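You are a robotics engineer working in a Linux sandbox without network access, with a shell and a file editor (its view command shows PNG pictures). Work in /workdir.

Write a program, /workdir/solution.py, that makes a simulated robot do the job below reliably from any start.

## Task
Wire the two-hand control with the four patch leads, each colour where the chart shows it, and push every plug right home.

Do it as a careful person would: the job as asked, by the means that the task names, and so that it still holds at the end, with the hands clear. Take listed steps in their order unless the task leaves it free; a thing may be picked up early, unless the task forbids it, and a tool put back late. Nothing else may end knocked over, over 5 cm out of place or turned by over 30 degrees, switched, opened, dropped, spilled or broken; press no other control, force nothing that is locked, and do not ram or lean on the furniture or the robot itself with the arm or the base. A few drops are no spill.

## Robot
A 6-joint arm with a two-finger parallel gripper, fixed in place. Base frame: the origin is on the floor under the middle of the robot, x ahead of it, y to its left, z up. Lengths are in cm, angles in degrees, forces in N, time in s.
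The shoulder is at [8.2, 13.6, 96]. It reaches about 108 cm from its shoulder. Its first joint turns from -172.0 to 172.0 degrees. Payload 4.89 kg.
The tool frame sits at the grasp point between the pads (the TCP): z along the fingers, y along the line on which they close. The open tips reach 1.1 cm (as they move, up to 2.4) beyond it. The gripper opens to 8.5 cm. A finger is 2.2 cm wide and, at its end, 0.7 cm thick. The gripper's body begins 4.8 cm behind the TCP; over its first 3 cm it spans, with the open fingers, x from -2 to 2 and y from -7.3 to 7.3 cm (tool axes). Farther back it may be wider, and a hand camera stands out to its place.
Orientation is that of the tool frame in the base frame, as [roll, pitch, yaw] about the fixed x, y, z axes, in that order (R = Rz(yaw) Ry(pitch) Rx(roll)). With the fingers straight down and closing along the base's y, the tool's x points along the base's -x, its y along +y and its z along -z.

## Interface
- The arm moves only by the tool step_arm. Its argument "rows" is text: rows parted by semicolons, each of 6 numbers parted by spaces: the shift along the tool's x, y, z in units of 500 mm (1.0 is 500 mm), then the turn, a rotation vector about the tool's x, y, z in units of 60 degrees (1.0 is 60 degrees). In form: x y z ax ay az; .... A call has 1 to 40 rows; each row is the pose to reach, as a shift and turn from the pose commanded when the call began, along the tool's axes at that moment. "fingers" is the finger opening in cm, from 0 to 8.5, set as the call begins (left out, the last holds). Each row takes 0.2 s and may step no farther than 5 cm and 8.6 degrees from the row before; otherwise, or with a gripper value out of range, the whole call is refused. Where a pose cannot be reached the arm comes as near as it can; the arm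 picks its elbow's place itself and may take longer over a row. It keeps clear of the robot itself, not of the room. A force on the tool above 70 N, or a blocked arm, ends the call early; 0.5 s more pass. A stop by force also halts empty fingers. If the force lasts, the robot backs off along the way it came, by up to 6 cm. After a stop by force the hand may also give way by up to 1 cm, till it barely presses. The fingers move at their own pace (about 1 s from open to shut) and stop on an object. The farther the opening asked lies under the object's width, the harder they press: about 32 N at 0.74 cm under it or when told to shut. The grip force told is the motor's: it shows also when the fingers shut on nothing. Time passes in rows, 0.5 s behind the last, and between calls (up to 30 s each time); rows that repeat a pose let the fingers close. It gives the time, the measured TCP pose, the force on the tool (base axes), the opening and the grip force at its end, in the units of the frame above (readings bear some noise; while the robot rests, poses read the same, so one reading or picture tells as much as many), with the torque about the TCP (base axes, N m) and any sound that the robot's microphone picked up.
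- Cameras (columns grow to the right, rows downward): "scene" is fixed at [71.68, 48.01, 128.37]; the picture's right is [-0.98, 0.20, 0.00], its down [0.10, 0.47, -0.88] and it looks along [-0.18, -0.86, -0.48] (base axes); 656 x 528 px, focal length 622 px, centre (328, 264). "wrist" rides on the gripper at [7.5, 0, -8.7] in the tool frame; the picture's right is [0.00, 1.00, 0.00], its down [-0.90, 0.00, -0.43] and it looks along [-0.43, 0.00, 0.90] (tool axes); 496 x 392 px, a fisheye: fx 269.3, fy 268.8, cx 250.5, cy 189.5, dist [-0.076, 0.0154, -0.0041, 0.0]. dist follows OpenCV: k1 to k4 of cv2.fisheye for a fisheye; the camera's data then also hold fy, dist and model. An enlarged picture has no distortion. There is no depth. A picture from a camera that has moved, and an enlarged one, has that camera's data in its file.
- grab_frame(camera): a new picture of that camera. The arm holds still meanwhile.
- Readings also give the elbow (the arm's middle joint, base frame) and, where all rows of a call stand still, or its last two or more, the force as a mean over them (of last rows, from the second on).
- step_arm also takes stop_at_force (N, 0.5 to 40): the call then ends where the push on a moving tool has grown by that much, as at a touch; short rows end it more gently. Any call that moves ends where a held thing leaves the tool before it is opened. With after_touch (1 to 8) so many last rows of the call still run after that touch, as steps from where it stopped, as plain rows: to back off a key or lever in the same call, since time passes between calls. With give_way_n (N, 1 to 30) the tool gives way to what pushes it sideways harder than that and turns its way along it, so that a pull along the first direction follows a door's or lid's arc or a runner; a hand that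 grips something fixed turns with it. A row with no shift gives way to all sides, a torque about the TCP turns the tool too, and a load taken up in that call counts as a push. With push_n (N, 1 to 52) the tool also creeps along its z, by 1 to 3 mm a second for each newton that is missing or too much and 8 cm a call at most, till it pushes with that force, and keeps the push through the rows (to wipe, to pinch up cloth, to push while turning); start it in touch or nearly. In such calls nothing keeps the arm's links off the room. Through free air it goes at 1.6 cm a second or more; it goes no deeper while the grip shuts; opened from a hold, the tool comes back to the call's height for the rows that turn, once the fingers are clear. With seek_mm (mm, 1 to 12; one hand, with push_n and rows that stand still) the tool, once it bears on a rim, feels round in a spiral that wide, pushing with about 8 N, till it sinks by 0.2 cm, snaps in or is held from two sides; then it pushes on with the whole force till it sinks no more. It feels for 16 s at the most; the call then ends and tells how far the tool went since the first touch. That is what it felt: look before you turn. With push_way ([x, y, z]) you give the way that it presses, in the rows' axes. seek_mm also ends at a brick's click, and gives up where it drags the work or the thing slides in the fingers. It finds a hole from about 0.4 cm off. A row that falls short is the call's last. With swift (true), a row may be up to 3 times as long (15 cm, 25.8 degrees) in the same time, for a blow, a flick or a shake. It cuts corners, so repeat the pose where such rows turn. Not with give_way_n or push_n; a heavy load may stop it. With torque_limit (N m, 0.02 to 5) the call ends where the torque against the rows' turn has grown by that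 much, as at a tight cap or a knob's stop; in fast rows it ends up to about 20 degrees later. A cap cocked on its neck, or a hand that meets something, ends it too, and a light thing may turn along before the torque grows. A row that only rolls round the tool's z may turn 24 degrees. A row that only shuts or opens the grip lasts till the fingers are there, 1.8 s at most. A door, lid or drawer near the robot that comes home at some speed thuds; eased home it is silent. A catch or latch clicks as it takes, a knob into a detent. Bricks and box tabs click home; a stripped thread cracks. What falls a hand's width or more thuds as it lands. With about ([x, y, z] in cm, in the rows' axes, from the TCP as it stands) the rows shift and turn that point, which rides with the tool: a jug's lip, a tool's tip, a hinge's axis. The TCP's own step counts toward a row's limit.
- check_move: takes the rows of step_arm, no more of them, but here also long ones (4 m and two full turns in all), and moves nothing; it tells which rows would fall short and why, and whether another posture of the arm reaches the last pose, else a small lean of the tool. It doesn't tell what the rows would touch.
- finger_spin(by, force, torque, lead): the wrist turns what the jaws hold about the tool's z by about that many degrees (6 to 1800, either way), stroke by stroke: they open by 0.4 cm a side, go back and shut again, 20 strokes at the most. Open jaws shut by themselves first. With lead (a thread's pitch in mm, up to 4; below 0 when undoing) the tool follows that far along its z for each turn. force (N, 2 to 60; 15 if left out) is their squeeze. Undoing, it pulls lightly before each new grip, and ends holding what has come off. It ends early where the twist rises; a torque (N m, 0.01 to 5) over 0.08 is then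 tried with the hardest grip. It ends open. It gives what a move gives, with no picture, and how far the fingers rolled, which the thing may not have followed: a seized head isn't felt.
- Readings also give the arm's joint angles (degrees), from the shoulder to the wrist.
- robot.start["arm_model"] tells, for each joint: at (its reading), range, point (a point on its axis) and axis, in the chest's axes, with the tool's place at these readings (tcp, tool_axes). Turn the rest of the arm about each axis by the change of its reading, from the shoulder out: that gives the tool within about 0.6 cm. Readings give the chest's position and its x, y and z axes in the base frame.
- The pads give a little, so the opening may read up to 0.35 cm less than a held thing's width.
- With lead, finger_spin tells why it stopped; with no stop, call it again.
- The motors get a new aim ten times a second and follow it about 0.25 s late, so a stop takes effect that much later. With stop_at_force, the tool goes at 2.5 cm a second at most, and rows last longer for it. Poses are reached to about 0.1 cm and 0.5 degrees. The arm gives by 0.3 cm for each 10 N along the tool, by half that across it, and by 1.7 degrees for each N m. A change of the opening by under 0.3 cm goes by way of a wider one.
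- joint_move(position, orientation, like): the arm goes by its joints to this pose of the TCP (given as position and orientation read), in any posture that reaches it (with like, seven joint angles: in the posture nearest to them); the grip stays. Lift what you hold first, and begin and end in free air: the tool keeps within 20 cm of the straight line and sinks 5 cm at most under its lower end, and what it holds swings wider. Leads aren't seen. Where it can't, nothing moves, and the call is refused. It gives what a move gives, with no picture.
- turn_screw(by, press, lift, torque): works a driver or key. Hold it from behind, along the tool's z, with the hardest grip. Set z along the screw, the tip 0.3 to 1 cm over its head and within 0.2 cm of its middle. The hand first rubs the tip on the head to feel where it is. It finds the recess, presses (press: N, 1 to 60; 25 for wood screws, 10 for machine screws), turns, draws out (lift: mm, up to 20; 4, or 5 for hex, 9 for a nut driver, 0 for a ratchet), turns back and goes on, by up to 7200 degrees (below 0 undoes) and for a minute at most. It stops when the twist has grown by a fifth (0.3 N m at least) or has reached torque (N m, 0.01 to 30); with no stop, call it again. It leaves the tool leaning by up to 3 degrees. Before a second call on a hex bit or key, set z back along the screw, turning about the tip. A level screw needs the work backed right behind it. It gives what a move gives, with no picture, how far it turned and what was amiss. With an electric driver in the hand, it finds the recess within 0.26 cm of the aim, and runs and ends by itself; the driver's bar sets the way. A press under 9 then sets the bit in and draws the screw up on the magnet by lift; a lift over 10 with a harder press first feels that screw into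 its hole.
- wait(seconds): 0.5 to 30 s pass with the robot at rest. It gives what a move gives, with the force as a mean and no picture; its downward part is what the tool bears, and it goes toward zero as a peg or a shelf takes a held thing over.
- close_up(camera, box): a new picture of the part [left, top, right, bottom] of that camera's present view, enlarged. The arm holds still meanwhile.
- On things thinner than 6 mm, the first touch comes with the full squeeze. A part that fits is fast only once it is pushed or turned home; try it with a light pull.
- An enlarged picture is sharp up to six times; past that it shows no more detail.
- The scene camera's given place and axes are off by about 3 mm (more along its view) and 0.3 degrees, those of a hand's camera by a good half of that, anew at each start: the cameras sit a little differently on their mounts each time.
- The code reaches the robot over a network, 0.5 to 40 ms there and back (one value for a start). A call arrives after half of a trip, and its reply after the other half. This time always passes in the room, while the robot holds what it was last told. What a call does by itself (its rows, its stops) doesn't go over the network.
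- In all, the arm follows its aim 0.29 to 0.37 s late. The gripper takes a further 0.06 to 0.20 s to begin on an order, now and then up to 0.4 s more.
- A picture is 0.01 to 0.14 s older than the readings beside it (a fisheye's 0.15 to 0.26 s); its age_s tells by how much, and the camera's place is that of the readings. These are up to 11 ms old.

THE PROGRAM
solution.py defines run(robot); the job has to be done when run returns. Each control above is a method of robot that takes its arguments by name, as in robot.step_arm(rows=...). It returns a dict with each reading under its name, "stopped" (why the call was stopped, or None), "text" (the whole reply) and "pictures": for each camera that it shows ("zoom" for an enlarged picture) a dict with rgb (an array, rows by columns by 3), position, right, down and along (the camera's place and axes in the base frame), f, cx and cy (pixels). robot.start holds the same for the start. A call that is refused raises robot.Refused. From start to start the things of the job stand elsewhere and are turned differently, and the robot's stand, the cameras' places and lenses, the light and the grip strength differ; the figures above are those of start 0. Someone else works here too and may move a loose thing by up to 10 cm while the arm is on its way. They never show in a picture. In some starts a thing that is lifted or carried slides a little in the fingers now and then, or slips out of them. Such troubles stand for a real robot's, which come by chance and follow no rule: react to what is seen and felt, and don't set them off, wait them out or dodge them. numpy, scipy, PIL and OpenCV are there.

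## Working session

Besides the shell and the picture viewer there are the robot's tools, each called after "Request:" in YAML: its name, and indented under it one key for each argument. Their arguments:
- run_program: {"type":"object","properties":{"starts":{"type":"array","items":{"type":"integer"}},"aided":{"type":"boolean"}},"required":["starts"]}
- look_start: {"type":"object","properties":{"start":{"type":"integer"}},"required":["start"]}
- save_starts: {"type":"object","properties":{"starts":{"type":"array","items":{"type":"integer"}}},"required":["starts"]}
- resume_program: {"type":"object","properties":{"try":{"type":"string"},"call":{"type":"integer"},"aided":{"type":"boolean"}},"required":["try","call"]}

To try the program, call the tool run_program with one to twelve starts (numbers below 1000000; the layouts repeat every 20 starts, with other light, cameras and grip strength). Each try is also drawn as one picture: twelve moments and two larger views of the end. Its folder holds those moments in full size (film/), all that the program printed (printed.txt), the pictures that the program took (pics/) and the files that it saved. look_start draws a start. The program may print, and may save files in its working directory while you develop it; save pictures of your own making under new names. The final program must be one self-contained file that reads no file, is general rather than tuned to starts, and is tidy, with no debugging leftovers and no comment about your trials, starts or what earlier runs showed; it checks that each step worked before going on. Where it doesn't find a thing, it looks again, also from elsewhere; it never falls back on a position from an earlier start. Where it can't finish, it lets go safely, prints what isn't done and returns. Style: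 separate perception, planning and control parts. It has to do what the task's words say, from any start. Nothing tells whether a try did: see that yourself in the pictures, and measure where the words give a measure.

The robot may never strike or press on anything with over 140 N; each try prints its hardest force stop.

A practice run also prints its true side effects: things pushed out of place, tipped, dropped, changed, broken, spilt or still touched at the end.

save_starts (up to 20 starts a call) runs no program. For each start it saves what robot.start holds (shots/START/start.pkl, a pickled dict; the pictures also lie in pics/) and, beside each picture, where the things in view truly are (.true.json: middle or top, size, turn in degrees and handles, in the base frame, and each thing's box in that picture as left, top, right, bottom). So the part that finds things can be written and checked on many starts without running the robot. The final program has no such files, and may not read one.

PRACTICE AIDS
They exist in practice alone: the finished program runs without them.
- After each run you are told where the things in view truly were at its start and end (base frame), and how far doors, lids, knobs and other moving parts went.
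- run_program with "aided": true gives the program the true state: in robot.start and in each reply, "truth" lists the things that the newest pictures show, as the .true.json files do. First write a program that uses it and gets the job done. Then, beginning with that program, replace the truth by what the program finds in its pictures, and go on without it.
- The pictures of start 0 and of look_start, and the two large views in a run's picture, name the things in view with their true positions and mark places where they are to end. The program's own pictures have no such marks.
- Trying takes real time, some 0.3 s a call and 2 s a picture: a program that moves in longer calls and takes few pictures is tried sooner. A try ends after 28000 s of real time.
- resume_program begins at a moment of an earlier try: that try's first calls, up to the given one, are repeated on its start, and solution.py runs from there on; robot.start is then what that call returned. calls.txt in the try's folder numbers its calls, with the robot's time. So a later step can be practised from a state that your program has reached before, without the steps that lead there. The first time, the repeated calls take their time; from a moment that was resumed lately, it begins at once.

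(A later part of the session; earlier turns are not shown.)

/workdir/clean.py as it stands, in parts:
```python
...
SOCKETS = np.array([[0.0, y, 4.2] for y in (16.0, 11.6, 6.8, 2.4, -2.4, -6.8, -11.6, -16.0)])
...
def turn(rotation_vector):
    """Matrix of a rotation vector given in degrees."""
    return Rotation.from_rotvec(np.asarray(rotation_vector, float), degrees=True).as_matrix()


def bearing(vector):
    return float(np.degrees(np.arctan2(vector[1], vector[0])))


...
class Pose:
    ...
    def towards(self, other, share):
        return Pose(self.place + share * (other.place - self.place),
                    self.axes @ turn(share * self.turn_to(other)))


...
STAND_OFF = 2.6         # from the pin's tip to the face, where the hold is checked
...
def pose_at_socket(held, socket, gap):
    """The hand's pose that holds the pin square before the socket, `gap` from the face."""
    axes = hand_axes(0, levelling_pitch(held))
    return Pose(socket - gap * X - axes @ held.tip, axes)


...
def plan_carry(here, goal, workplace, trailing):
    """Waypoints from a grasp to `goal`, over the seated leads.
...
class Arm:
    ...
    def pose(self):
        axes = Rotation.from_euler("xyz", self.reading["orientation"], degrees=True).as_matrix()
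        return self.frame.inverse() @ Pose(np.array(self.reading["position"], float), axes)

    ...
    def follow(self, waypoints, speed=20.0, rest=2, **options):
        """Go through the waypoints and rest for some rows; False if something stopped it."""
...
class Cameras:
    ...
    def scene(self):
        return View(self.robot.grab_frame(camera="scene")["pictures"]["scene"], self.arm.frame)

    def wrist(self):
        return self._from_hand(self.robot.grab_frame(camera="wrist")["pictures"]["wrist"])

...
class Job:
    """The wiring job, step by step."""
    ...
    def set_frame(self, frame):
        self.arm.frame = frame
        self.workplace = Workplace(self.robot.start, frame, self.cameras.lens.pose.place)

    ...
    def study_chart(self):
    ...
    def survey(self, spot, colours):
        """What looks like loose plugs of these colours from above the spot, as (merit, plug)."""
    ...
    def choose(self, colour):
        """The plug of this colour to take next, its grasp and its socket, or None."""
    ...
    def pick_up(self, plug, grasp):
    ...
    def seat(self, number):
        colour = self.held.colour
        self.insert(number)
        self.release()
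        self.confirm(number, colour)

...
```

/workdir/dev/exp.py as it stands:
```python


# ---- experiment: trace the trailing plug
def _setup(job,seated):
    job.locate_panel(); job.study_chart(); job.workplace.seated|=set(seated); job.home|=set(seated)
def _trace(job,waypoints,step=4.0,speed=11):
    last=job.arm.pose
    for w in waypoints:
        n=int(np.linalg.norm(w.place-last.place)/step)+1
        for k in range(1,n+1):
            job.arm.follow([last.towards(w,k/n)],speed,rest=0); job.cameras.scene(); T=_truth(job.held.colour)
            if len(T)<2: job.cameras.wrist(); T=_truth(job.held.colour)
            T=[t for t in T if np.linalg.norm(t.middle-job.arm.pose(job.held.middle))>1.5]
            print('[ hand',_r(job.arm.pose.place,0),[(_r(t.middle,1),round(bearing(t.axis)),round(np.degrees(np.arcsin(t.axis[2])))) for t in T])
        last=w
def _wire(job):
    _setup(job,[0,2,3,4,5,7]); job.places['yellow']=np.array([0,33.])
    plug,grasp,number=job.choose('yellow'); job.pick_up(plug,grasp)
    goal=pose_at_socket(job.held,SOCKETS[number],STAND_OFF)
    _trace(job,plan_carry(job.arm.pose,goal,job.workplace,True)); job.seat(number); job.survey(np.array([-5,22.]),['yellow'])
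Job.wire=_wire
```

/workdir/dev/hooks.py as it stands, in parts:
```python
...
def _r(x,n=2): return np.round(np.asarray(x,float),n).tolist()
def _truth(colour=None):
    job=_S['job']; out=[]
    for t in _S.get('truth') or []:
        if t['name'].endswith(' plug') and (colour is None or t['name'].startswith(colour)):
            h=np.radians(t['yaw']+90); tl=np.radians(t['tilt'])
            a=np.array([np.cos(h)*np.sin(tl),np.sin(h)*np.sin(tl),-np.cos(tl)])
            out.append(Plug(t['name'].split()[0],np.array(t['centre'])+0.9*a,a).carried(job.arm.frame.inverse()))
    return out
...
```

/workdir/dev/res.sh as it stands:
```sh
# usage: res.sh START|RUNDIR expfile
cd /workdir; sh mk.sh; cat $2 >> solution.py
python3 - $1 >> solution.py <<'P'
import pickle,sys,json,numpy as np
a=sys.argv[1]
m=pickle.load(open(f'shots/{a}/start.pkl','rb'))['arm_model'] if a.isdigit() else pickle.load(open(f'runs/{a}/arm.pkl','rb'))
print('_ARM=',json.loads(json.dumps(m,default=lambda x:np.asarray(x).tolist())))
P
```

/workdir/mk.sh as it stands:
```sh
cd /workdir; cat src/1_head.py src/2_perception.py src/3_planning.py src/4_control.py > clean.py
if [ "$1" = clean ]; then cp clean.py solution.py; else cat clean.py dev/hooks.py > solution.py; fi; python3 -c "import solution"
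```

```bash
cd /workdir; cat src/2_perception.py
```

```text
# ======================================================================================
# Perception
# ======================================================================================

class View:
    """A picture with its camera model; `tool` is the hand's pose if the camera rides on it."""

    def __init__(self, picture, frame=IDENTITY, mount_error=IDENTITY, tool=None):
        left, _, right = np.linalg.svd(
            np.column_stack([picture["right"], picture["down"], picture["along"]]))
        told = Pose(np.array(picture["position"], float), left @ right)
        self.pose = frame.inverse() @ told @ mount_error
        self.rgb = np.asarray(picture["rgb"], np.float32)
        self.focal = np.array([picture["f"], picture.get("fy", picture["f"])], float)
        self.centre = np.array([picture["cx"], picture["cy"]], float) - 0.5
        self.fisheye = np.array(picture["dist"], float) if picture.get("model") == "fisheye" else None
        self.tool = tool

    def _stretch(self, angle):
        return np.polyval(np.r_[self.fisheye[::-1], 1.0], angle ** 2)

    def project(self, points, pose=None):
        local = (pose or self.pose).inverse()(points)
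        side, depth = local[..., :2], local[..., 2:]
        if self.fisheye is None:
            return side / np.maximum(depth, 1e-3) * self.focal + self.centre
        angle = np.arctan2(np.linalg.norm(side, axis=-1, keepdims=True), depth)
        angle = np.minimum(angle, 1.5)
        return unit(side) * angle * self._stretch(angle) * self.focal + self.centre

    def ray(self, pixels):
        side = (np.asarray(pixels, float) - self.centre) / self.focal
        radius = np.linalg.norm(side, axis=-1, keepdims=True)
        angle = np.arctan(radius)
        if self.fisheye is not None:
            for _ in range(15):
                angle = np.minimum(radius / self._stretch(angle), 1.5)
        return np.concatenate([unit(side) * np.sin(angle), np.cos(angle)], -1) @ self.pose.axes.T

    def at_height(self, points, height):
        """Slide points along their lines of sight to the given height."""
        rays = points - self.pose.place
        return self.pose.place + rays * (height - self.pose.place[2]) / rays[..., 2:]

    def shows(self, points):
        """Which points lie within the picture and are not hidden by the hand."""
        pixels = self.project(points)
        shown = np.all((pixels > 1) & (pixels < np.array(self.rgb.shape[1::-1]) - 2), -1)
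        if self.fisheye is not None:
            shown &= np.linalg.norm((pixels - self.centre) / self.focal, axis=-1) < 0.93
        if self.tool is not None:
            to_tool = self.tool.inverse()
            eye = to_tool(self.pose.place)
            rays = to_tool(points) - eye
            passing = eye + rays * (1.4 - eye[0]) / np.minimum(rays[..., :1], -1e-3)
            half_width = OPENING / 2 + np.interp(passing[..., 2], [-4.5, -1.0, 2.6], [7.5, 2.8, 1.6])
            shown &= (passing[..., 2] > 2.6) | (np.abs(passing[..., 1]) > half_width)
        return shown

    def in_line_with(self, points, box):
        """Which points have a line of sight that meets the box, before or behind them."""
        rays = points - self.pose.place + 1e-9
        low, high = (box[0] - self.pose.place) / rays, (box[1] - self.pose.place) / rays
        return np.minimum(low, high).max(-1) < np.maximum(low, high).min(-1)


def sample(image, pixels):
    """Bilinear lookup at a two-dimensional array of (column, row) pairs."""
    return cv2.remap(image, pixels.astype(np.float32), None, cv2.INTER_LINEAR,
                     borderMode=cv2.BORDER_REPLICATE)


def ramp(value, low, high):
    return np.clip((value - low) / (high - low), 0, 1)


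def ring_mean(image, inner, outer):
    """Mean over a ring (radii in pixels) round each pixel."""
    span = np.arange(-int(outer), int(outer) + 1)
    radius = np.hypot(*np.meshgrid(span, span))
    kernel = ((radius >= inner) & (radius <= outer)).astype(np.float32)
    return cv2.filter2D(image.astype(np.float32), -1, kernel / kernel.sum())


def plane_grid(origin, first, second, half_first, half_second, step):
    """Points of a rectangle in space; rows run along `first`, columns along `second`."""
    rows = np.arange(-half_first, half_first + step / 2, step)
    columns = np.arange(-half_second, half_second + step / 2, step)
    return origin + rows[:, None, None] * first + columns[None, :, None] * second


def hues(rgb):
    """How strongly each pixel is red, yellow and blue, in grey levels."""
    red, green, blue = np.moveaxis(rgb, -1, 0)
    return {"red": red - np.maximum(green, blue) - np.maximum(green - blue, 0),
            "yellow": np.minimum(red, green) - blue,
            "blue": blue - np.maximum(red, green)}


def colour_maps(rgb, ground):
    """For each lead colour a map from 0 to 1; `ground` is the brightness of the backdrop."""
    bright = rgb.max(-1)
    maps = {name: ramp(hue / (bright + 12), 0.18, 0.32) for name, hue in hues(rgb).items()}
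    maps["black"] = ramp(bright / (ground + 1), 0.62, 0.48) * (1 - np.max(list(maps.values()), 0))
    return maps


def find_edges(image, pixels, normals, reach):
    """Steepest fall of the image along each normal: its offset in pixels, and its size."""
    offsets = np.arange(-reach - 3, reach + 3.1, 0.5)
    profiles = sample(image, pixels[:, None] + offsets[None, :, None] * normals[:, None])
    fall = -ndimage.gaussian_filter1d(profiles, 2.0, axis=1, order=1, mode="nearest")
    peaks = (fall[:, 1:-1] >= fall[:, :-2]) & (fall[:, 1:-1] > fall[:, 2:])
    merit = fall[:, 1:-1] * peaks * np.exp(-0.5 * (offsets[1:-1] / reach) ** 2)
    rows, best = np.arange(len(pixels)), merit.argmax(1) + 1
    before, top, after = fall[rows, best - 1], fall[rows, best], fall[rows, best + 1]
    fine = np.clip(0.5 * (after - before) / np.maximum(2 * top - before - after, 1e-9), -1, 1)
    return offsets[best] + 0.5 * fine, 8 * top * peaks[rows, best - 1]


# ---------------------------------------------------------------------------- the panel

def find_panel(view):
    """Rough panel frame from the two green buttons in a view in the base frame, or None."""
    red, green, blue = np.moveaxis(cv2.GaussianBlur(view.rgb, (0, 0), 0.8), -1, 0)
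    mask = ((2 * green - red - blue) / (green + 15) > 0.48) & (green > 1.1 * np.maximum(red, blue))
    count, labels, stats, middles = cv2.connectedComponentsWithStats(mask.astype(np.uint8))
    blobs = []
    for label in range(1, count):
        if 12 <= stats[label, cv2.CC_STAT_AREA] <= 3000:
            ray = view.ray(middles[label])
            spread = view.ray(np.argwhere(labels == label)[:, ::-1]) - ray
            if ray[2] < -0.05:
                blobs.append((ray / -ray[2], 2 * np.sqrt(np.linalg.eigvalsh(np.cov(spread.T))[-1])))
    best, best_misfit = None, 0.35
    for pair in itertools.combinations(blobs, 2):
        drop = BUTTON_SPAN / np.linalg.norm(pair[0][0] - pair[1][0])
        misfit = max(abs(np.log(drop * np.linalg.norm(ray) * size / BUTTON_RADIUS))
                     for ray, size in pair)
        first, second = (view.pose.place + drop * ray for ray, _ in pair)
        if misfit < best_misfit and 55 < first[2] < 105:
            best, best_misfit = (first, second), misfit
    if best is None:
        return None
    middle, inward = np.mean(best, 0), np.cross(best[0] - best[1], Z)
    axes = turn(bearing(inward * np.sign(inward @ middle)) * Z)
    return Pose(middle - axes @ BUTTONS_MIDDLE, axes)


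def find_socket(view, guess, reach, between_fingers=False):
    """Middle of the socket disc within `reach` of the guess, on the face's plane, or None."""
    if not (between_fingers or view.shows(guess)):
        return None
    step = 0.05
    shade = -np.log(view.rgb.min(-1) + 25)
    grid = plane_grid(guess, Z, Y, reach + 1.2, reach + 1.2, step)
    flat = sample(shade, view.project(grid))
    merit = ring_mean(flat, 0.4 / step, 0.68 / step) - ring_mean(flat, 0.8 / step, 1.05 / step)
    merit[np.linalg.norm(grid - guess, axis=-1) > reach] = -1
    middle = grid[np.unravel_index(merit.argmax(), merit.shape)]
    angles = np.linspace(0, 2 * np.pi, 40, endpoint=False)
    spokes = np.outer(np.cos(angles), Y) + np.outer(np.sin(angles), Z)
    design = np.column_stack([spokes[:, 1:], np.ones(len(angles))])
    for _ in range(2):
        rim = view.project(middle + SOCKET_RADIUS * spokes)
        outward = (view.project(middle + (SOCKET_RADIUS + 0.01) * spokes) - rim) / 0.01
        scale = np.linalg.norm(outward, axis=1)
        offsets, sizes = find_edges(shade, rim, unit(outward), 0.12 * scale.mean())
        fit = least_squares(lambda p: design @ p - offsets / scale, np.zeros(3),
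                            loss="cauchy", f_scale=0.02)
        middle = middle + np.r_[0, fit.x[:2]]
    agreeing = (np.abs(fit.fun) < 0.04) & (sizes > 0.15)
    return middle if agreeing.mean() > 0.85 and abs(fit.x[2]) < 0.08 else None


def find_sockets(view, reach):
    """Sightings (view, socket number, pixel) of all the sockets that the view shows."""
    found = ((number, find_socket(view, socket, reach)) for number, socket in enumerate(SOCKETS))
    return [(view, number, view.project(middle)) for number, middle in found if middle is not None]


def calibrate(sightings):
    """Corrections of the panel frame and of the camera's mount, and how many sightings agree."""
    def corrections(p):
        return Pose(p[:3], turn(p[3] * Z)), Pose(p[4:7], turn(p[7:]))

    def misfits(p):
        panel, mount = corrections(p)
        return np.array([(view.project(panel(SOCKETS[number]), view.pose @ mount) - pixel) / view.focal
                         * np.linalg.norm(SOCKETS[number] - view.pose.place)
                         for view, number, pixel in sightings])

    state = np.zeros(10)
    for loss in ("soft_l1", "cauchy"):
        state = least_squares(lambda p: np.r_[misfits(p).ravel() / 0.02, p[4:] / 0.2], state,
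                              loss=loss, f_scale=2).x
    return (*corrections(state), int(np.sum(np.linalg.norm(misfits(state), axis=1) < 0.08)))


# ---------------------------------------------------------------------------- the chart

def read_chart(view):
    """The colours of the chart's eight dots from left to right and their places, or None."""
    step = 0.1
    grid = plane_grid(np.array([CHART_BEHIND, 0, CHART_DOT_HEIGHT]), turn(CHART_LEAN * Y) @ Z, Y,
                      18, 55, step)
    rgb = cv2.GaussianBlur(sample(view.rgb, view.project(grid)), (0, 0), 0.7)
    darkest = rgb.min(-1)
    paper = cv2.morphologyEx(darkest, cv2.MORPH_CLOSE, np.ones((35, 35), np.uint8))
    ink = ramp(darkest / (paper + 1), 0.75, 0.5) * view.shows(grid)
    radius = CHART_DOT_RADIUS / step
    core = ring_mean(ink, 0, 0.75 * radius)
    merit = core + 0.5 * ring_mean(ink, 0, 1.2 * radius) - ring_mean(ink, 1.45 * radius, 1.9 * radius)
    peaks = (merit == ndimage.maximum_filter(merit, int(3 * radius))) & (core > 0.85) & (merit > 0.85)
    dots = sorted(map(tuple, np.argwhere(peaks)), key=lambda dot: -dot[1])
    tints = {name: ring_mean(hue / (rgb.max(-1) + 12), 0, 0.5 * radius)
             for name, hue in hues(rgb).items()}
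    tints["black"] = np.full(core.shape, 0.2)
    places = np.array(dots, float)
    for first, last in itertools.combinations(range(len(dots)), 2):
        way = unit(places[last] - places[first])
        aside = np.abs((places - places[first]) @ [way[1], -way[0]])
        row = [dots[k] for k in range(first, last + 1) if aside[k] < 0.5 * radius]
        if len(row) != len(SOCKETS):
            continue
        gaps = np.diff(np.array(row) @ way)
        colours = [max(COLOURS, key=lambda name: tints[name][dot]) for dot in row]
        if gaps.max() < 1.6 * gaps.min() and sorted(colours) == sorted(2 * COLOURS):
            return colours, view.at_height(np.array([grid[dot] for dot in row]), CHART_DOT_HEIGHT)
    return None


# ---------------------------------------------------------------------------- the plugs

PLAIN_MERIT = 0.84      # shapes of less merit may be a half-hidden plug, or no plug at all


def top_view(view, middle, half_size, seated):
    """Colour maps on a level grid round `middle`, without the panel and its seated plugs."""
    grid = plane_grid(middle, X, Y, half_size, half_size, 0.1)
    rgb = sample(cv2.GaussianBlur(view.rgb, (0, 0), 0.6), view.project(grid))
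    usable = view.shows(grid)
    for box in [PANEL, PANEL_FITTINGS] + [SOCKETS[k] + [[-3.8, -0.7, -0.4], [0, 0.7, 0.4]]
                                          for k in seated]:
        usable &= ~view.in_line_with(grid, box)
    ground = cv2.morphologyEx(cv2.blur(rgb[..., 1], (3, 3)), cv2.MORPH_CLOSE, np.ones((55, 55), np.uint8))
    return grid, {name: (share * usable).astype(np.float32)
                  for name, share in colour_maps(rgb, ground).items()}


def spot_plugs(grid, share, colour):
    """Plug shapes in one colour map of a top view, as (merit, plug), the best first."""
    step = grid[1, 0, 0] - grid[0, 0, 0]
    seeds = np.argwhere((ring_mean(share, 0, 0.45 / step) > 0.6) & (ring_mean(share, 0, 1.8 / step) < 0.85))
    seeds = seeds[seeds.sum(1) % 2 == 0]
    seeds = seeds[::len(seeds) // 6000 + 1]
    if not len(seeds):
        return []
    headings = np.radians(np.arange(0, 360, 5))

    def patch(alongs, asides):
        along, aside = (v.ravel() / step for v in np.meshgrid(np.subtract(alongs, GRIP_PLACE), asides))
        return np.array([sample(share, seeds[:, None, ::-1] + np.column_stack(
            [along * np.sin(h) + aside * np.cos(h), along * np.cos(h) - aside * np.sin(h)])).mean(1)
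            for h in headings])

    body = patch(np.linspace(-3.2, -0.2, 9), [-0.42, 0, 0.42])
    boot = patch(np.linspace(-5.2, -3.7, 5), [-0.08, 0.08])
    flanks = patch(np.linspace(-3.0, 0.0, 6), [-1.05, 1.05])
    neck = patch([-5.0, -4.6, -4.2], [-0.6, 0.6])
    ahead = patch([0.6, 1.0, 1.4], [-0.4, 0, 0.4])
    merit = (body + 0.4 * boot - 0.7 * flanks - 0.4 * neck - 0.6 * ahead) / 1.4
    found = []
    while merit.max() > 0.62:
        heading, seed = np.unravel_index(merit.argmax(), merit.shape)
        axis = np.array([np.cos(headings[heading]), np.sin(headings[heading]), 0])
        found.append((float(merit.max()), Plug(colour, grid[tuple(seeds[seed])] - GRIP_PLACE * axis, axis)))
        apart = (seeds - seeds[seed]) * step
        merit[:, (np.abs(apart @ axis[:2]) < 3) & (np.abs(apart @ [-axis[1], axis[0]]) < 0.9)] = 0
    return found


def distinct_plugs(sightings):
    """One plug for each place among these (merit, plug) pairs, the best first."""
    plugs = []
    for _, plug in sorted(sightings, key=lambda sighting: -sighting[0]):
        if all(np.linalg.norm(plug.middle - other.middle) > 3 for other in plugs):
            plugs.append(plug)
    return plugs


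def plug_outline(plug, eye, without=None):
    """Points of the plug's outline as seen from `eye`, and the outline's direction there.

    Each direction runs so that the plug lies on the same hand of it.
    """
    offset = eye - plug.front
    ahead = offset @ plug.axis
    near = unit(offset - ahead * plug.axis)
    side = np.cross(plug.axis, near)
    parts = []
    for name, ((start, start_radius), (end, end_radius), count) in PLUG_SIDES.items():
        slope = (end_radius - start_radius) / (end - start)
        cosine = np.clip((start_radius + slope * (ahead - start)) / (offset @ near), -0.95, 0.95)
        for sign in (1, -1):
            spoke = cosine * near + sign * np.sqrt(1 - cosine ** 2) * side
            parts.append((name, plug.at(np.linspace(start, end, count))
                          + np.outer(np.linspace(start_radius, end_radius, count), spoke),
                          np.tile(sign * (plug.axis + slope * spoke), (count, 1))))
    for name, (place, radius, facing, angles) in PLUG_RIMS.items():
        angles = np.radians(np.r_[angles, np.negative(angles)])[:, None]
        crown = near * facing * np.sign(place - ahead)
        parts.append((name, plug.at(place) + radius * (np.cos(angles) * crown + np.sin(angles) * side),
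                      facing * (np.sin(angles) * crown - np.cos(angles) * side)))
    _, points, directions = zip(*(part for part in parts if part[0] != without))
    return np.concatenate(points), np.concatenate(directions)


def plug_contrast(view, colour):
    """An image that falls by about 1 from a plug of this colour to what is round it."""
    rgb = cv2.GaussianBlur(view.rgb, (0, 0), 1.0)
    if colour == "black":
        return -np.log(rgb.max(-1) + 20) * np.float32(1.6)
    return np.sqrt(np.maximum(hues(rgb)[colour], 0) + 12) / np.float32(4)


def has_its_colour(view, plug):
    rgb = sample(view.rgb, view.project(plug.at(np.linspace(-4.4, -2.8, 17)))[None])[0]
    tints = {name: np.median(hue / (rgb.max(-1) + 12)) for name, hue in hues(rgb).items()}
    tints["black"] = 0.24
    return max(tints, key=tints.get) == plug.colour


def fit_plug(views, guess, slack, without=None):
    """Fit the plug's outline, less the part named in `without`, to the edges in the views.

    `slack(plug)` gives the misfits, in standard deviations, with what else is known of
    it.  Returns the plug and the share of its outline that lies on edges.
    """
    contrasts = [plug_contrast(view, guess.colour) for view in views]
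    across = unit(np.cross(guess.axis, views[0].pose.place - guess.front))
    upward = np.cross(across, guess.axis)

    def posed(p):
        axis = unit(guess.axis + p[3] * across + p[4] * upward)
        return Plug(guess.colour, guess.middle + p[:3] - GRIP_PLACE * axis, axis)

    def edges_in(view, contrast, plug, reach):
        points, directions = plug_outline(plug, view.pose.place, without)
        pixels = view.project(points)
        normals = unit(view.project(points + 0.01 * directions) - pixels)[:, ::-1] * [-1, 1]
        scale = view.focal[0] / (view.pose.inverse()(plug.middle)[2])
        offsets, sizes = find_edges(contrast, pixels, normals, np.clip(reach * scale, 1, 150))
        return view, pixels + offsets[:, None] * normals, normals / scale, ramp(sizes, 0.12, 0.4)

    def gaps(p, edges):
        plug = posed(p)
        return np.concatenate([
            np.sum((view.project(plug_outline(plug, view.pose.place, without)[0]) - found) * normals, 1) + p[5]
            for view, found, normals, _ in edges])

    state = np.zeros(6)
    for reach in (0.4, 0.2, 0.1, 0.06):
        edges = [edges_in(view, contrast, posed(state), reach) for view, contrast in zip(views, contrasts)]
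        weights = np.concatenate([edge[3] for edge in edges])

        def misfits(p):
            gap = gaps(p, edges)
            softened = gap / np.sqrt(1 + (gap / (0.4 * reach)) ** 2)
            return np.r_[weights * softened / max(0.02, 0.15 * reach), slack(posed(p)), p[5] / 0.03]

        state = least_squares(misfits, state, method="lm", max_nfev=120).x
    share = np.mean((np.abs(gaps(state, edges)) < 0.05) & (weights > 0))
    return posed(state), float(share * any(has_its_colour(view, posed(state)) for view in views))


def near_to(guess, place, angle):
    """Slack for `fit_plug`: near the guess; `place` may differ for x, y and z."""
    return lambda plug: np.r_[(plug.middle - guess.middle) / place,
                              (plug.axis - guess.axis) / np.radians(angle)]


def best_fit(fits, least, enough):
    """The plug of the best of these fits, or None; stops at one whose share is `enough`."""
    best = None
    for plug, share in fits:
        if share > least:
            best, least = plug, share
        if share >= enough:
            break
    return best


def cross_sightings(views, plugs):
    """The plug in space whose level images in two views are given."""
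    eyes = [view.pose.place for view in views]
    normals = [unit(np.cross(plug.front - eye, plug.axis)) for plug, eye in zip(plugs, eyes)]
    axis = unit(np.cross(*normals))
    axis *= np.sign(axis @ plugs[0].axis)
    rays = [unit(plug.middle - eye) for plug, eye in zip(plugs, eyes)]
    lengths = np.linalg.lstsq(np.column_stack([rays[0], -rays[1]]), eyes[1] - eyes[0], rcond=None)[0]
    middle = np.mean([eye + length * ray for eye, length, ray in zip(eyes, lengths, rays)], 0)
    if axis @ plugs[0].axis < 0.6:
        axis = plugs[0].axis
    return Plug(plugs[0].colour, middle - GRIP_PLACE * axis, axis)


def measure_loose_plug(views, guess, seated):
    """Exact pose of the loose plug near the guess from two close views, or None."""
    sightings = []
    for view in views:
        grid, maps = top_view(view, guess.middle, 8, seated)
        sightings.append([plug for _, plug in spot_plugs(grid, maps[guess.colour], guess.colour)[:2]])
    starts = [cross_sightings(views, pair) for pair in itertools.product(*sightings)
              if pair[0].axis @ pair[1].axis > 0.6]
    starts.sort(key=lambda plug: np.linalg.norm(plug.middle - guess.middle))

    def fit(start):
        near = near_to(start, 2.0, 30)
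        plug, share = fit_plug(views, start, lambda plug: np.r_[
            near(plug), np.minimum(plug.at([-3.2, 0.0])[:, 2] - PLUG_RADIUS + 0.02, 0) / 0.01])
        return plug, share * all(np.linalg.norm(plug.front - SOCKETS[k]) > 0.8 for k in seated)

    return best_fit((fit(start) for start in starts + sightings[0] + sightings[1] + [guess]
                     if -0.5 < start.middle[2] < 12), least=0.58, enough=0.8)


def measure_held_plug(view, held, touch=None):
    """The plug between the fingers, in the tool frame, or None.

    `held` is how it last lay, and `touch` a pose of the hand in which its tip met the face.
    """
    to_tool = view.tool.inverse()

    def fit(slide, swing):
        axis = turn(swing * Y) @ held.axis
        start = Plug(held.colour, held.middle + (slide - GRIP_PLACE) * axis, axis)
        near = near_to(start, np.array([0.3, 0.1, 0.05]), np.array([10, 2, 10]))

        def slack(plug):
            plug = plug.carried(to_tool)
            return np.r_[near(plug), 0 if touch is None else touch(plug.tip)[0] / 0.05]

        plug, share = fit_plug([view], start.carried(view.tool), slack, without="body")
        return plug.carried(to_tool), share - 0.05 * (slide != 0 or swing != 0)

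    return best_fit(itertools.starmap(fit, itertools.product((0, -0.7, 0.7), (0, -16, 16, -32, 32))),
                    least=0.55, enough=0.85)


def measure_seated_plug(view, colour, socket):
    """The plug that sticks in the socket, however deep, or None."""
    def fit(short):
        start = Plug(colour, socket - short * X, X)
        return fit_plug([view], start, near_to(start, np.array([1.0, 0.1, 0.03]), 2), without="front")

    return best_fit(map(fit, (0, 0.5, 1.0, 1.5)), least=0.65, enough=0.9)


class Clutter:
    """Tells which points may be taken up by something: those that no view shows as bare."""

    def __init__(self, views):
        self.views = views
        self.masks = [self._covered(view) for view in views]

    @staticmethod
    def _covered(view):
        rgb = cv2.GaussianBlur(view.rgb, (0, 0), 1.5)
        tint = (rgb + 8) / (rgb + 8).sum(-1, keepdims=True)
        greenish = (tint[..., 1] > 0.345) & (tint[..., 1] > tint[..., 0] + 0.02)
        bench = greenish if greenish.any() else ~greenish
        ground = np.median(rgb[bench][:, 1])
        leads = np.max(list(colour_maps(rgb, 0.85 * ground).values()), 0) > 0.5
        foreign = np.linalg.norm(tint - np.median(tint[bench], 0), axis=-1) > 0.045
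        return np.dstack([leads | foreign, leads]).astype(np.float32)

    def fills(self, points):
        filled, seen = np.ones(len(points), bool), np.zeros(len(points), bool)
        for view, mask in zip(self.views, self.masks):
            anything, leads = sample(mask, view.project(points)[None])[0].T > 0.5
            shown = view.shows(points)
            filled &= np.where(view.in_line_with(points, PANEL), leads, anything) | ~shown
            seen |= shown
        return filled & seen
```

```bash
cd /workdir; cat dev/hooks.py; cat dev/sum.py; cat dev/ed.py; cat dev/load.py; cat dev/t11.py; ls runs; ls data; df -h . | tail -1; nproc
```

```text
# ---- development hooks (not part of the final program)
import pickle as _pk, time as _tm, traceback as _tb
_S={'job':None,'n':0,'log':[]}
def _r(x,n=2): return np.round(np.asarray(x,float),n).tolist()
def _truth(colour=None):
    job=_S['job']; out=[]
    for t in _S.get('truth') or []:
        if t['name'].endswith(' plug') and (colour is None or t['name'].startswith(colour)):
            h=np.radians(t['yaw']+90); tl=np.radians(t['tilt'])
            a=np.array([np.cos(h)*np.sin(tl),np.sin(h)*np.sin(tl),-np.cos(tl)])
            out.append(Plug(t['name'].split()[0],np.array(t['centre'])+0.9*a,a).carried(job.arm.frame.inverse()))
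    return out
def _desc(p):
    if p is None: return 'None'
    s=f"{p.colour} c{_r(p.at(-0.9))} h{bearing(p.axis):.0f} s{np.degrees(np.arcsin(p.axis[2])):.1f}"
    T=_truth(p.colour)
    if T:
        t=min(T,key=lambda t:np.linalg.norm(t.at(-0.9)-p.at(-0.9)))
        s+=f" ERR{_r(p.at(-0.9)-t.at(-0.9))} dh{(bearing(p.axis)-bearing(t.axis)+180)%360-180:.0f} ds{np.degrees(np.arcsin(p.axis[2])-np.arcsin(t.axis[2])):.1f}"
    return s
def _say(*a): print(f"[{_S['n']} {_S['job'].arm.reading['time_s']:.0f}s]",*a)
def _lite(o):
    if isinstance(o,View):
        d=dict(o.__dict__); d['rgb']=cv2.imencode('.png',o.rgb.astype(np.uint8))[1]; return ('View',{k:_lite(v) for k,v in d.items()})
    if isinstance(o,(Pose,Plug,Grasp)): return (type(o).__name__,{k:_lite(v) for k,v in o.__dict__.items()})
    if isinstance(o,list): return [_lite(x) for x in o]
    if isinstance(o,set): return set(o)
    return o
def _keep(kind,**kw):
    _pk.dump({k:_lite(v) for k,v in dict(kw,truth=_truth()).items()},open(f"d{_S['n']:04d}_{kind}.pkl",'wb'))
def _wrap(owner,name,after):
    f=owner[name] if isinstance(owner,dict) else getattr(owner,name)
    def g(*a,**k):
        r=f(*a,**k); after(r,*a,**k); return r
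    owner.__setitem__(name,g) if isinstance(owner,dict) else setattr(owner,name,g)
_G=globals()
_wrap(_G,'fit_plug',lambda r,*a,**k:_S.setdefault('sh',[]).append(round(r[1],2)))
def _sh():
    s=_S.pop('sh',[0]); return f'{max(s)}/{len(s)}'
_wrap(_G,'calibrate',lambda r,s:_say('calib',len(s),_r(r[0].place),'mount',_r(r[1].place),_r(IDENTITY.turn_to(r[1])),round(r[2],3),'frame',_r((_S['job'].arm.frame@r[0])(BUTTONS_MIDDLE*[1,1,0])),_r(bearing((_S['job'].arm.frame@r[0]).axes[:,0]))))
_wrap(_G,'read_chart',lambda r,v:(_keep('chart',view=v),_say('chart',r and _r(r[1].mean(0),1))))
_wrap(_G,'measure_loose_plug',lambda r,v,g,s:(_keep('loose',views=v,guess=g,seated=s,out=r),_say('loose',_desc(r),_sh())))
_wrap(_G,'measure_held_plug',lambda r,v,h,*a,**k:(_keep('held',views=[v],guess=h,args=list(a),out=r and r.carried(v.tool)),_say('held',a[0] is not None,_desc(r and r.carried(v.tool)),_sh(),'moved',r and _r(r.tip-h.tip),'w',_S['job'].arm.reading['grip_width'])))
_wrap(_G,'measure_seated_plug',lambda r,v,c,k:(_keep('seat',views=[v],guess=Plug(c,k,X),out=r),_say('seat',_desc(r),_sh())))
_wrap(_G,'plan_grasp',lambda r,p,*a:_say('grasp',r and (round(float(r.cost),1),round(float(r.opening),1),bool(r.fit_to_insert),_r(p.carried(r.pose.inverse()).middle),_r(r.pose.axes[:,2]))))
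_wrap(_G,'find_socket',lambda r,v,g,reach,**k:k and _say('socket',None if r is None else _r(r-g)))
_wrap(Job,'survey',lambda r,j,s,c:(_keep('survey',views=[j.overview],spot=s,colours=c,seated=j.workplace.seated,out=[p for _,p in r]),_say('survey',_r(s,0),' '.join(f'{p.colour}({p.middle[0]:.0f},{p.middle[1]:.0f} h{bearing(p.axis):.0f} {m:.2f})' for m,p in r))))
_wrap(Job,'press_in',lambda r,j:_say('press',r,_r(j.arm.pose(j.held.tip)),'w',j.arm.reading['grip_width'],'trail',_S['tips'][-6:]))
_wrap(Arm,'follow',lambda r,a,*x,**k:_S['job'].held and _S.setdefault('tips',[]).append(_r(a.pose(_S['job'].held.tip))+([a.reading['heard']] if a.reading.get('heard') else [])))
_wrap(_G,'plan_lay_down',lambda r,*a:_say('laydown',r and _r(r.place,0)))
_wrap(Job,'regrip',lambda r,j,p:_say('regrip'))
_wrap(Job,'__init__',lambda r,j,robot:_S.__setitem__('job',j))
class _Robot:
    def __init__(s,r):
        s._r=r; s.start=r.start; s.Refused=r.Refused
        if '_ARM' in _G:
            s.start=dict(r.wait(seconds=0.5),arm_model=_ARM); s.start['pictures']={c:r.grab_frame(camera=c)['pictures'][c] for c in ('scene','wrist')}
        else: _pk.dump(r.start['arm_model'],open('arm.pkl','wb'))
    def __getattr__(s,n):
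        def f(**k):
            r=getattr(s._r,n)(**k); _S['n']+=1
            if 'truth' in r: _S['truth']=r['truth']
            if (r.get('stopped') and 'as much as was asked' not in r['stopped']) or r.get('heard') not in (None,'snap'): _say('!!',r.get('stopped'),r.get('heard'))
            return r
        return f
_run=run
def run(robot):
    _S['n']=0; _S['truth']=None; t=_tm.time(); c=_tm.process_time()
    import io,contextlib
    buf=io.StringIO()
    with contextlib.redirect_stdout(buf):
        try: _run(_Robot(robot))
        except Exception: print(_tb.format_exc())
        _keep('end',views=[_S['job'].cameras.wrist()],out=None)
    open('log.txt','w').write(buf.getvalue())
    print(''.join(l for l in buf.getvalue().splitlines(True) if not l.startswith(('[','The chart')))[-700:],f'real {_tm.time()-t:.0f} cpu {_tm.process_time()-c:.0f}')
import sys,glob,re,shutil,os
for d in sorted(glob.glob(f'/workdir/runs/{sys.argv[1]}*'),key=lambda d:int(d.split('start')[-1])):
    o='/workdir/data/'+os.path.basename(d); os.makedirs(o,exist_ok=True)
    for f in glob.glob(d+'/*.pkl')+[d+'/log.txt']: shutil.copy(f,o)
    L=open(d+'/log.txt').read().splitlines()
    n=lambda k:sum(k in l for l in L)
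    print('==',os.path.basename(d),'surveys',n('] survey'),'loose',n('] loose'),'miss',n('press False'),'regrip',n('regrip'),'lay',n('laydown'))
    for l in L:
        show=False
        if not l.startswith('[') and not l.startswith(('The chart','All eight')): show=True
        if '!!' in l or 'None' in l and 'socket' not in l or 'laydown' in l or 'regrip' in l: show=True
        if 'press False' in l: show=True; l=l[:l.index('trail')]+l[-46:]
        m=re.search(r'grasp \(([\d.]+)',l)
        if m and float(m[1])>3: show=True
        m=re.search(r' ([\d.]+)/(\d+)',l)
        if m and float(m[1])<0.75: show=True
        m=re.search(r'ds(-?[\d.]+)',l)
        if m and abs(float(m[1]))>3.5: show=True
        m=re.search(r'moved \[(.*?)\]',l)
        if m and max(abs(float(x)) for x in m[1].split(','))>0.22: show=True
        if show: print('  ',l[:150])
def sub(s,a,b,new):
    i=s.index(a); j=s.index(b,i) if b else len(s); return s[:i]+new+s[j:]
def rep(s,a,b):
    assert s.count(a)==1,(a,s.count(a)); return s.replace(a,b)
import sys,glob,pickle,cv2,numpy as np
sys.path.insert(0,'/workdir'); sys.path.insert(0,'/workdir/dev')
import clean as C
from clean import *
def _full(o):
    if isinstance(o,tuple) and len(o)==2 and isinstance(o[0],str) and isinstance(o[1],dict):
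        cls=getattr(C,o[0]); x=cls.__new__(cls); x.__dict__.update({k:_full(v) for k,v in o[1].items()})
        if o[0]=='View': x.rgb=cv2.imdecode(x.rgb,1).astype(np.float32)
        return x
    if isinstance(o,list): return [_full(v) for v in o]
    return o
def load(f): return {k:_full(v) for k,v in pickle.load(open(f,'rb')).items()}
def files(kind,pat='*'): return sorted(glob.glob(f'/workdir/data/{pat}/d*_{kind}.pkl'))
def short(f): return f.split('/')[-2].replace('_start',':')+'/'+f.split('/')[-1][1:5]
def r(x,n=2): return np.round(np.asarray(x,float),n).tolist()
def draw(view,plugs=(),label='',size=400,gain=1.0):
    im=np.clip(view.rgb*gain,0,255).astype(np.uint8).copy(); s=size/im.shape[1]
    im=cv2.resize(im,None,fx=s,fy=s,interpolation=cv2.INTER_AREA if s<1 else cv2.INTER_LINEAR)
    for p,col in zip(plugs,[(0,255,0),(255,0,255),(0,255,255),(255,255,255)]*3):
        if p is None: continue
        for q in list(view.project(plug_outline(p,view.pose.place)[0]))+[view.project(p.tip)]:
            cv2.circle(im,tuple(int(round(v)) for v in (q+.5)*s-.5),1,col,-1)
    cv2.putText(im,label,(2,12),0,0.42,(255,255,255),1)
    return im
def sheet(ims,cols,out):
    h=max(i.shape[0] for i in ims); w=max(i.shape[1] for i in ims)
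    S=np.zeros((h*((len(ims)+cols-1)//cols),w*cols,3),np.uint8)
    for k,i in enumerate(ims): S[k//cols*h:k//cols*h+i.shape[0],k%cols*w:k%cols*w+i.shape[1]]=i
    cv2.imwrite('/workdir/v/'+out,S[...,::-1])
from load import *
ims=[]
for n in sys.argv[2:]:
    run,c=n.split('/'); f=glob.glob(f"/workdir/data/{run.replace(':','_start')}/d{int(c):04d}_*.pkl")[0]; d=load(f)
    out=d['out'] if isinstance(d['out'],list) else [d['out']]
    out=[o[1] if isinstance(o,(tuple,list)) else o for o in out]
    for v in d['views']: ims.append(draw(v,out if v.fisheye is None else [],n,size=496 if v.fisheye is not None else 400,gain=1.25))
sheet(ims,3,sys.argv[1])
002_start1
003_start1
004_start1
004_start14
004_start7
005_start1
005_start14
006_start1
007_start13
007_start14
007_start2
007_start3
007_start7
007_start8
008_start0
008_start10
008_start11
008_start12
008_start4
008_start5
008_start6
008_start9
009_start4
010_start4
006_start1
007_start13
007_start14
007_start2
007_start3
007_start7
007_start8
008_start0
008_start10
008_start11
008_start12
008_start4
008_start5
008_start6
008_start9
/dev/vda        252G  3.0G   79G   4% /
2
```

```bash
cd /workdir; grep -n "calib" runs/008_start4/log.txt; sed -n '/\[15[0-9] /,/\[215 /p' runs/008_start4/log.txt | cut -c1-220; ls runs/008_start4 | grep -v pkl; ls runs/008_start4/film
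```

```text
1:[10 14s] calib 39 [-0.19, -0.55, -0.28] mount [0.04, 0.0, 0.04] [-0.11, -0.12, -0.02] 39 frame [46.96, -39.88, 73.96] -45.04
[152 225s] held False blue c[-10.52, -18.81, 0.63] h-43 s-0.3 ERR[-0.08, -0.0, -0.01] dh-0 ds-0.3 1.0/1 moved [-0.02, -0.08, 0.0] w 1.31
[154 230s] held False blue c[-5.3, 2.45, 4.32] h-0 s0.0 ERR[-0.01, -0.03, -0.02] dh-0 ds0.0 1.0/1 moved [-0.01, 0.03, -0.0] w 1.31
[154 230s] socket [0.0, -0.03, 0.04]
[159 240s] press True [1.87, 2.33, 4.17] w 1.31 trail [[-2.61, 2.41, 4.32], [-1.33, 2.41, 4.19], [-0.8, 2.29, 4.27], [-0.39, 2.44, 4.19], [1.87, 2.33, 4.18, 'snap'], [1.87, 2.33, 4.17]]
[163 244s] seat blue c[-0.88, 2.37, 4.19] h0 s-0.6 ERR[-0.04, -0.04, -0.05] dh0 ds-0.6 1.0/1
[165 247s] survey [-0.0, 32.0] yellow(-0,32 h-20 1.00) yellow(2,38 h-20 1.00) yellow(-16,55 h-75 0.66)
[169 252s] loose yellow c[0.92, 31.87, 0.67] h-22 s-0.0 ERR[0.0, -0.03, 0.03] dh-0 ds-0.0 0.91/1
[169 252s] grasp (1.1, 2.6, True, [-0.0, -0.0, 2.0], [-0.04, -0.1, -0.99])
[176 261s] held False yellow c[0.85, 31.84, 0.67] h-23 s-0.4 ERR[-0.06, -0.06, -0.07] dh0 ds-0.4 1.0/1 moved [0.05, -0.03, 0.03] w 1.28
[178 267s] held False yellow c[-5.19, 11.62, 4.27] h-0 s-0.2 ERR[-0.11, 0.01, -0.07] dh-0 ds-1.2 1.0/1 moved [0.03, 0.02, 0.01] w 1.28
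[178 267s] socket [0.0, -0.02, -0.0]
[183 277s] press True [1.82, 11.57, 4.15] w 1.28 trail [[-2.46, 11.59, 4.27], [-1.46, 11.58, 4.15], [-0.8, 11.61, 4.16], [-0.47, 11.5, 4.26], [1.82, 11.57, 4.15, 'snap'], [1.82, 11.57, 4.15]]
[187 282s] seat yellow c[-0.89, 11.55, 4.18] h0 s-0.8 ERR[-0.05, -0.05, -0.06] dh0 ds-0.8 1.0/1
[189 284s] survey [-7.0, 24.0] yellow(-5,10 h0 0.69) yellow(-17,10 h170 0.67)
[191 286s] survey [-8.0, 24.0] yellow(-5,10 h0 0.71) yellow(-17,10 h170 0.66) yellow(-6,16 h-10 0.63)
[193 288s] survey [8.0, 33.0] yellow(-4,15 h-10 0.81)
[195 291s] survey [-4.0, 15.0, 1.0] yellow(-4,15 h-15 0.98) yellow(-17,10 h175 0.66)
[199 296s] loose yellow c[-2.71, 14.7, 0.72] h-13 s0.3 ERR[-0.04, -0.02, -0.01] dh0 ds0.3 0.82/1
[199 296s] grasp (10.2, 1.9, True, [-0.5, -0.0, 2.07], [-0.04, -0.19, -0.98])
[205 306s] held False yellow c[-2.74, 14.73, 0.68] h-13 s-1.4 ERR[-0.13, -0.06, 0.04] dh-0 ds-1.4 0.86/1 moved [0.04, -0.06, 0.11] w 1.3
[206 306s] !! stopped in row 7: the force on the tool passed its limit at 90 N (the readings are from after the stop); the commanded pose is now the measured one rip
Lead yellow: the hand was stopped with the plug (stopped in row 7: the force on the tool passed its limit at 90 N (the readings are from after the stop); the commanded pose is now the measured one).
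[206 308s] laydown [-8.0, 22.0, 3.0]
[213 318s] survey [-11.0, 22.0] yellow(-6,22 h-165 0.77) yellow(-15,10 h-175 0.64) yellow(-5,10 h0 0.63)
[215 320s] survey [-8.0, 24.0] yellow(-6,22 h15 0.77) yellow(-5,10 h0 0.66) yellow(-18,10 h160 0.64) yellow(-14,10 h-10 0.63)
calls.txt
film
film.png
log.txt
pics
printed.txt
solution.py
00_0s.png
01_54s.png
02_106s.png
03_165s.png
04_255s.png
05_396s.png
06_615s.png
07_759s.png
08_940s.png
09_1157s.png
10_1427s.png
11_1743s.png
```

View /workdir/start0/pics/000_scene.png

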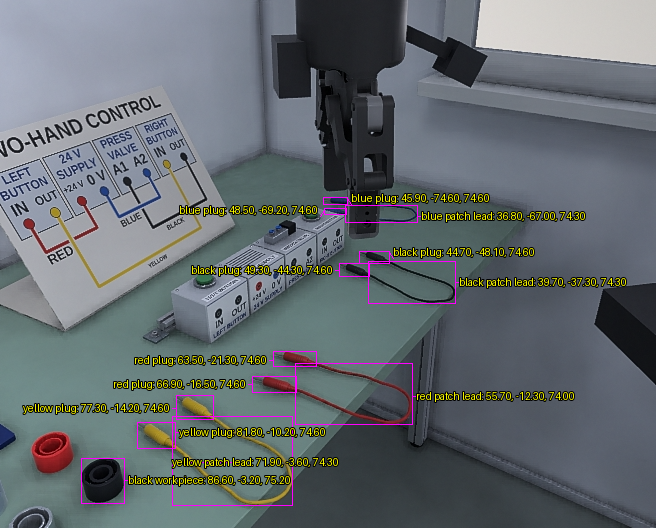

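```bash
cd /workdir; cat > dev/expbase.py <<'E'


# ---- experiment helpers
def _setup(job,seated,mount,mturn,bm,yaw):
    R=turn(yaw*Z); job.set_frame(Pose(np.array(bm)-R@[4.5,0,0],R)); job.cameras.mount_error=Pose(np.array(mount),turn(mturn))
    job.wiring={'red':[0,2],'yellow':[1,6],'blue':[3,5],'black':[4,7]}
    job.study_chart(); job.workplace.seated|=set(seated); job.home|=set(seated)
def _trace(job,waypoints,step=4.0,speed=11):
    last=job.arm.pose
    for w in waypoints:
        n=int(np.linalg.norm(w.place-last.place)/step)+1
        for k in range(1,n+1):
            job.arm.follow([last.towards(w,k/n)],speed,rest=0); job.cameras.scene(); T=_truth(job.held.colour)
            if len(T)<2: job.cameras.wrist(); T=_truth(job.held.colour)
            T=[t for t in T if np.linalg.norm(t.middle-job.arm.pose(job.held.middle))>1.5]
            print('hand',_r(job.arm.pose.place,0),[(_r(t.middle,0),round(bearing(t.axis)),round(np.degrees(np.arcsin(t.axis[2])))) for t in T],_r(job.arm.reading['wrist_force'],1))
        last=w
E
cat dev/expbase.py > dev/exp.py; cat >> dev/exp.py <<'E'
def _wire(job):
    _setup(job,[0,2,3,4,5,7],[0.04,0,0.04],[-0.11,-0.12,-0.02],[46.96,-39.88,73.96],-45.04); job.places['yellow']=np.array([0,33.])
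    plug,grasp,number=job.choose('yellow'); job.pick_up(plug,grasp)
    goal=pose_at_socket(job.held,SOCKETS[number],STAND_OFF)
    _trace(job,plan_carry(job.arm.pose,goal,job.workplace,True)); job.seat(number); job.survey(np.array([-5,22.]),['yellow'])
Job.wire=_wire
E
sh dev/res.sh 008_start4 dev/exp.py
```

```text
Traceback (most recent call last):
  File "<stdin>", line 3, in <module>
FileNotFoundError: [Errno 2] No such file or directory: 'runs/008_start4/arm.pkl'
```

Request:
resume_program:
  try: "008_start4"
  call: 162
  aided: true

```text
start 4: the program crashed; ended at 244 s after 0 calls; force stops 0; side effects: none; picture: runs/011_start4/film.png
truly, at the start (base frame, cm): red patch lead middle [46.3, -8.9, 74.3]; red plug middle [57.0, -14.1, 74.6], turned -131.0 degrees; red plug middle [53.1, -18.6, 74.6], turned -131.0 degrees; yellow patch lead middle [64.8, -3.3, 74.3]; yellow plug middle [72.6, -12.5, 74.6], turned -157.0 degrees; yellow plug middle [67.0, -14.8, 74.6], turned -157.0 degrees; black patch lead middle [18.6, -33.0, 74.2]; black plug middle [27.5, -40.9, 74.6], turned -146.0 degrees; black plug middle [22.5, -44.2, 74.6], turned -146.0 degrees; blue patch lead middle [15.5, -58.7, 74.3]; blue plug middle [27.4, -58.7, 74.6], turned -105.0 degrees; blue plug middle [25.8, -64.5, 74.6], turned -105.0 degrees; right hand button middle [37.2, -49.6, 81.6], slid to -0.0 (shut 0.0, open 0.4)
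truly, at the end (base frame, cm): red patch lead middle [43.3, -20.2, 76.1]; red plug middle [54.5, -24.8, 78.2], turned -135.0 degrees; red plug middle [48.0, -31.3, 78.2], turned -135.0 degrees; yellow patch lead middle [64.8, -3.3, 74.3]; yellow plug middle [72.6, -12.5, 74.6], turned -157.0 degrees; yellow plug middle [67.0, -14.8, 74.6], turned -157.0 degrees; black patch lead middle [29.1, -34.8, 76.1]; black plug middle [41.5, -37.8, 78.2], turned -135.0 degrees; black plug middle [31.9, -47.4, 78.2], turned -135.0 degrees; blue patch lead middle [34.6, -30.4, 76.6]; blue plug middle [38.4, -40.9, 78.2], turned -135.0 degrees; blue plug middle [44.9, -34.4, 78.2], turned -135.0 degrees; left hand button middle [56.7, -30.1, 81.6], slid to -0.0 (shut 0.0, open 0.4); right hand button middle [37.2, -49.6, 81.6], slid to -0.0 (shut 0.0, open 0.4); wiring chart middle [73.3, -52.3, 87.3], turned -138.0 degrees; red workpiece middle [75.0, -4.9, 75.2], turned -135.0 degrees
truly, parts that move: right hand button slides from 0 (shut) to 4 (open) mm: -0 at the start, -0 to -0 on the way, -0 at the end; left hand button slides from 0 (shut) to 4 (open) mm: -0 at the start, -0 to -0 on the way, -0 at the end
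Traceback (most recent call last):
  File "solution.py", line 1427, in run
    _keep('end',views=[_S['job'].cameras.wrist()],out=None)
                       ^^^^^^^^^^^^^^^^^
AttributeError: 'NoneType' object has no attribute 'cameras'
```

```bash
cd /workdir; ls shots; sh dev/res.sh 4 dev/exp.py; tail -c 300 solution.py
```

```text
0
1
10
11
12
13
14
15
16
17
18
19
2
3
4
5
6
7
8
9
3, 0.0858, 0.0], [0.0, 0.0, 0.0], [0.9963, 0.0858, 0.0], [-0.9963, -0.0858, 0.0], [-0.0858, 0.9963, 0.0], [0.0001, 0.0, -1.0]], 'slides': [False, False, False, False, False, False, False], 'tcp': [24.09, -53.79, 9.06], 'tool_axes': [[-1.0, 0.0001, -0.0001], [0.0001, 1.0, 0.0], [0.0001, 0.0, -1.0]]}
```

Request:
resume_program:
  try: "008_start4"
  call: 162
  aided: true

```text
start 4: the program ran to its end; ended at 301 s after 62 calls; force stops 0; side effects: none; picture: runs/012_start4/film.png
truly, at the start (base frame, cm): red patch lead middle [46.3, -8.9, 74.3]; red plug middle [57.0, -14.1, 74.6], turned -131.0 degrees; red plug middle [53.1, -18.6, 74.6], turned -131.0 degrees; yellow patch lead middle [64.8, -3.3, 74.3]; yellow plug middle [72.6, -12.5, 74.6], turned -157.0 degrees; yellow plug middle [67.0, -14.8, 74.6], turned -157.0 degrees; black patch lead middle [18.6, -33.0, 74.2]; black plug middle [27.5, -40.9, 74.6], turned -146.0 degrees; black plug middle [22.5, -44.2, 74.6], turned -146.0 degrees; blue patch lead middle [15.5, -58.7, 74.3]; blue plug middle [27.4, -58.7, 74.6], turned -105.0 degrees; blue plug middle [25.8, -64.5, 74.6], turned -105.0 degrees; right hand button middle [37.2, -49.6, 81.6], slid to -0.0 (shut 0.0, open 0.4)
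truly, at the end (base frame, cm): red patch lead middle [43.3, -20.2, 76.1]; red plug middle [54.5, -24.8, 78.2], turned -135.0 degrees; red plug middle [48.0, -31.3, 78.2], turned -135.0 degrees; yellow patch lead middle [44.9, -15.8, 75.3]; yellow plug middle [58.3, -11.4, 74.7], turned -93.0 degrees; yellow plug middle [51.4, -27.9, 78.2], turned -135.0 degrees; black patch lead middle [29.1, -34.8, 76.1]; black plug middle [41.5, -37.8, 78.2], turned -135.0 degrees; black plug middle [31.9, -47.4, 78.2], turned -135.0 degrees; blue patch lead middle [34.6, -30.4, 76.6]; blue plug middle [38.4, -40.9, 78.2], turned -135.0 degrees; blue plug middle [44.9, -34.4, 78.2], turned -135.0 degrees; left hand button middle [56.7, -30.1, 81.6], slid to -0.0 (shut 0.0, open 0.4); right hand button middle [37.2, -49.6, 81.6], slid to -0.0 (shut 0.0, open 0.4)
truly, parts that move: right hand button slides from 0 (shut) to 4 (open) mm: -0 at the start, -0 to -0 on the way, -0 at the end; left hand button slides from 0 (shut) to 4 (open) mm: -0 at the start, -0 to -0 on the way, -0 at the end
 [-5.0, 30.0, 20.0] [([2.0, 38.0, 1.0], 9, 0)] [0.6, 0.7, -0.1]
hand [-6.0, 26.0, 19.0] [([1.0, 37.0, 1.0], 20, 0)] [0.1, -0.6, -0.4]
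hand [-7.0, 22.0, 18.0] [([-1.0, 36.0, 1.0], 29, 0)] [-0.3, -0.3, -0.2]
hand [-8.0, 19.0, 18.0] [([-3.0, 34.0, 1.0], 36, 0)] [0.0, 0.1, -0.2]
hand [-9.0, 15.0, 17.0] [([-6.0, 32.0, 1.0], 42, 0)] [0.1, -0.1, -0.5]
hand [-10.0, 12.0, 16.0] [([-8.0, 29.0, 1.0], 46, 0)] [0.0, 0.9, 0.1]
hand [-8.0, 12.0, 13.0] [([-9.0, 28.0, 1.0], 46, 0)] [-0.3, -0.4, -0.8]
hand [-6.0, 12.0, 9.0] [([-8.0, 28.0, 1.0], 45, 0)] [-0.6, 0.4, -0.4]
hand [-6.0, 12.0, 6.0] [([-8.0, 27.0, 1.0], 42, 0)] [-0.5, 0.4, -0.9]
Not done: no plug is right home in sockets [7], counted from the left.
 real 51 cpu 3
```

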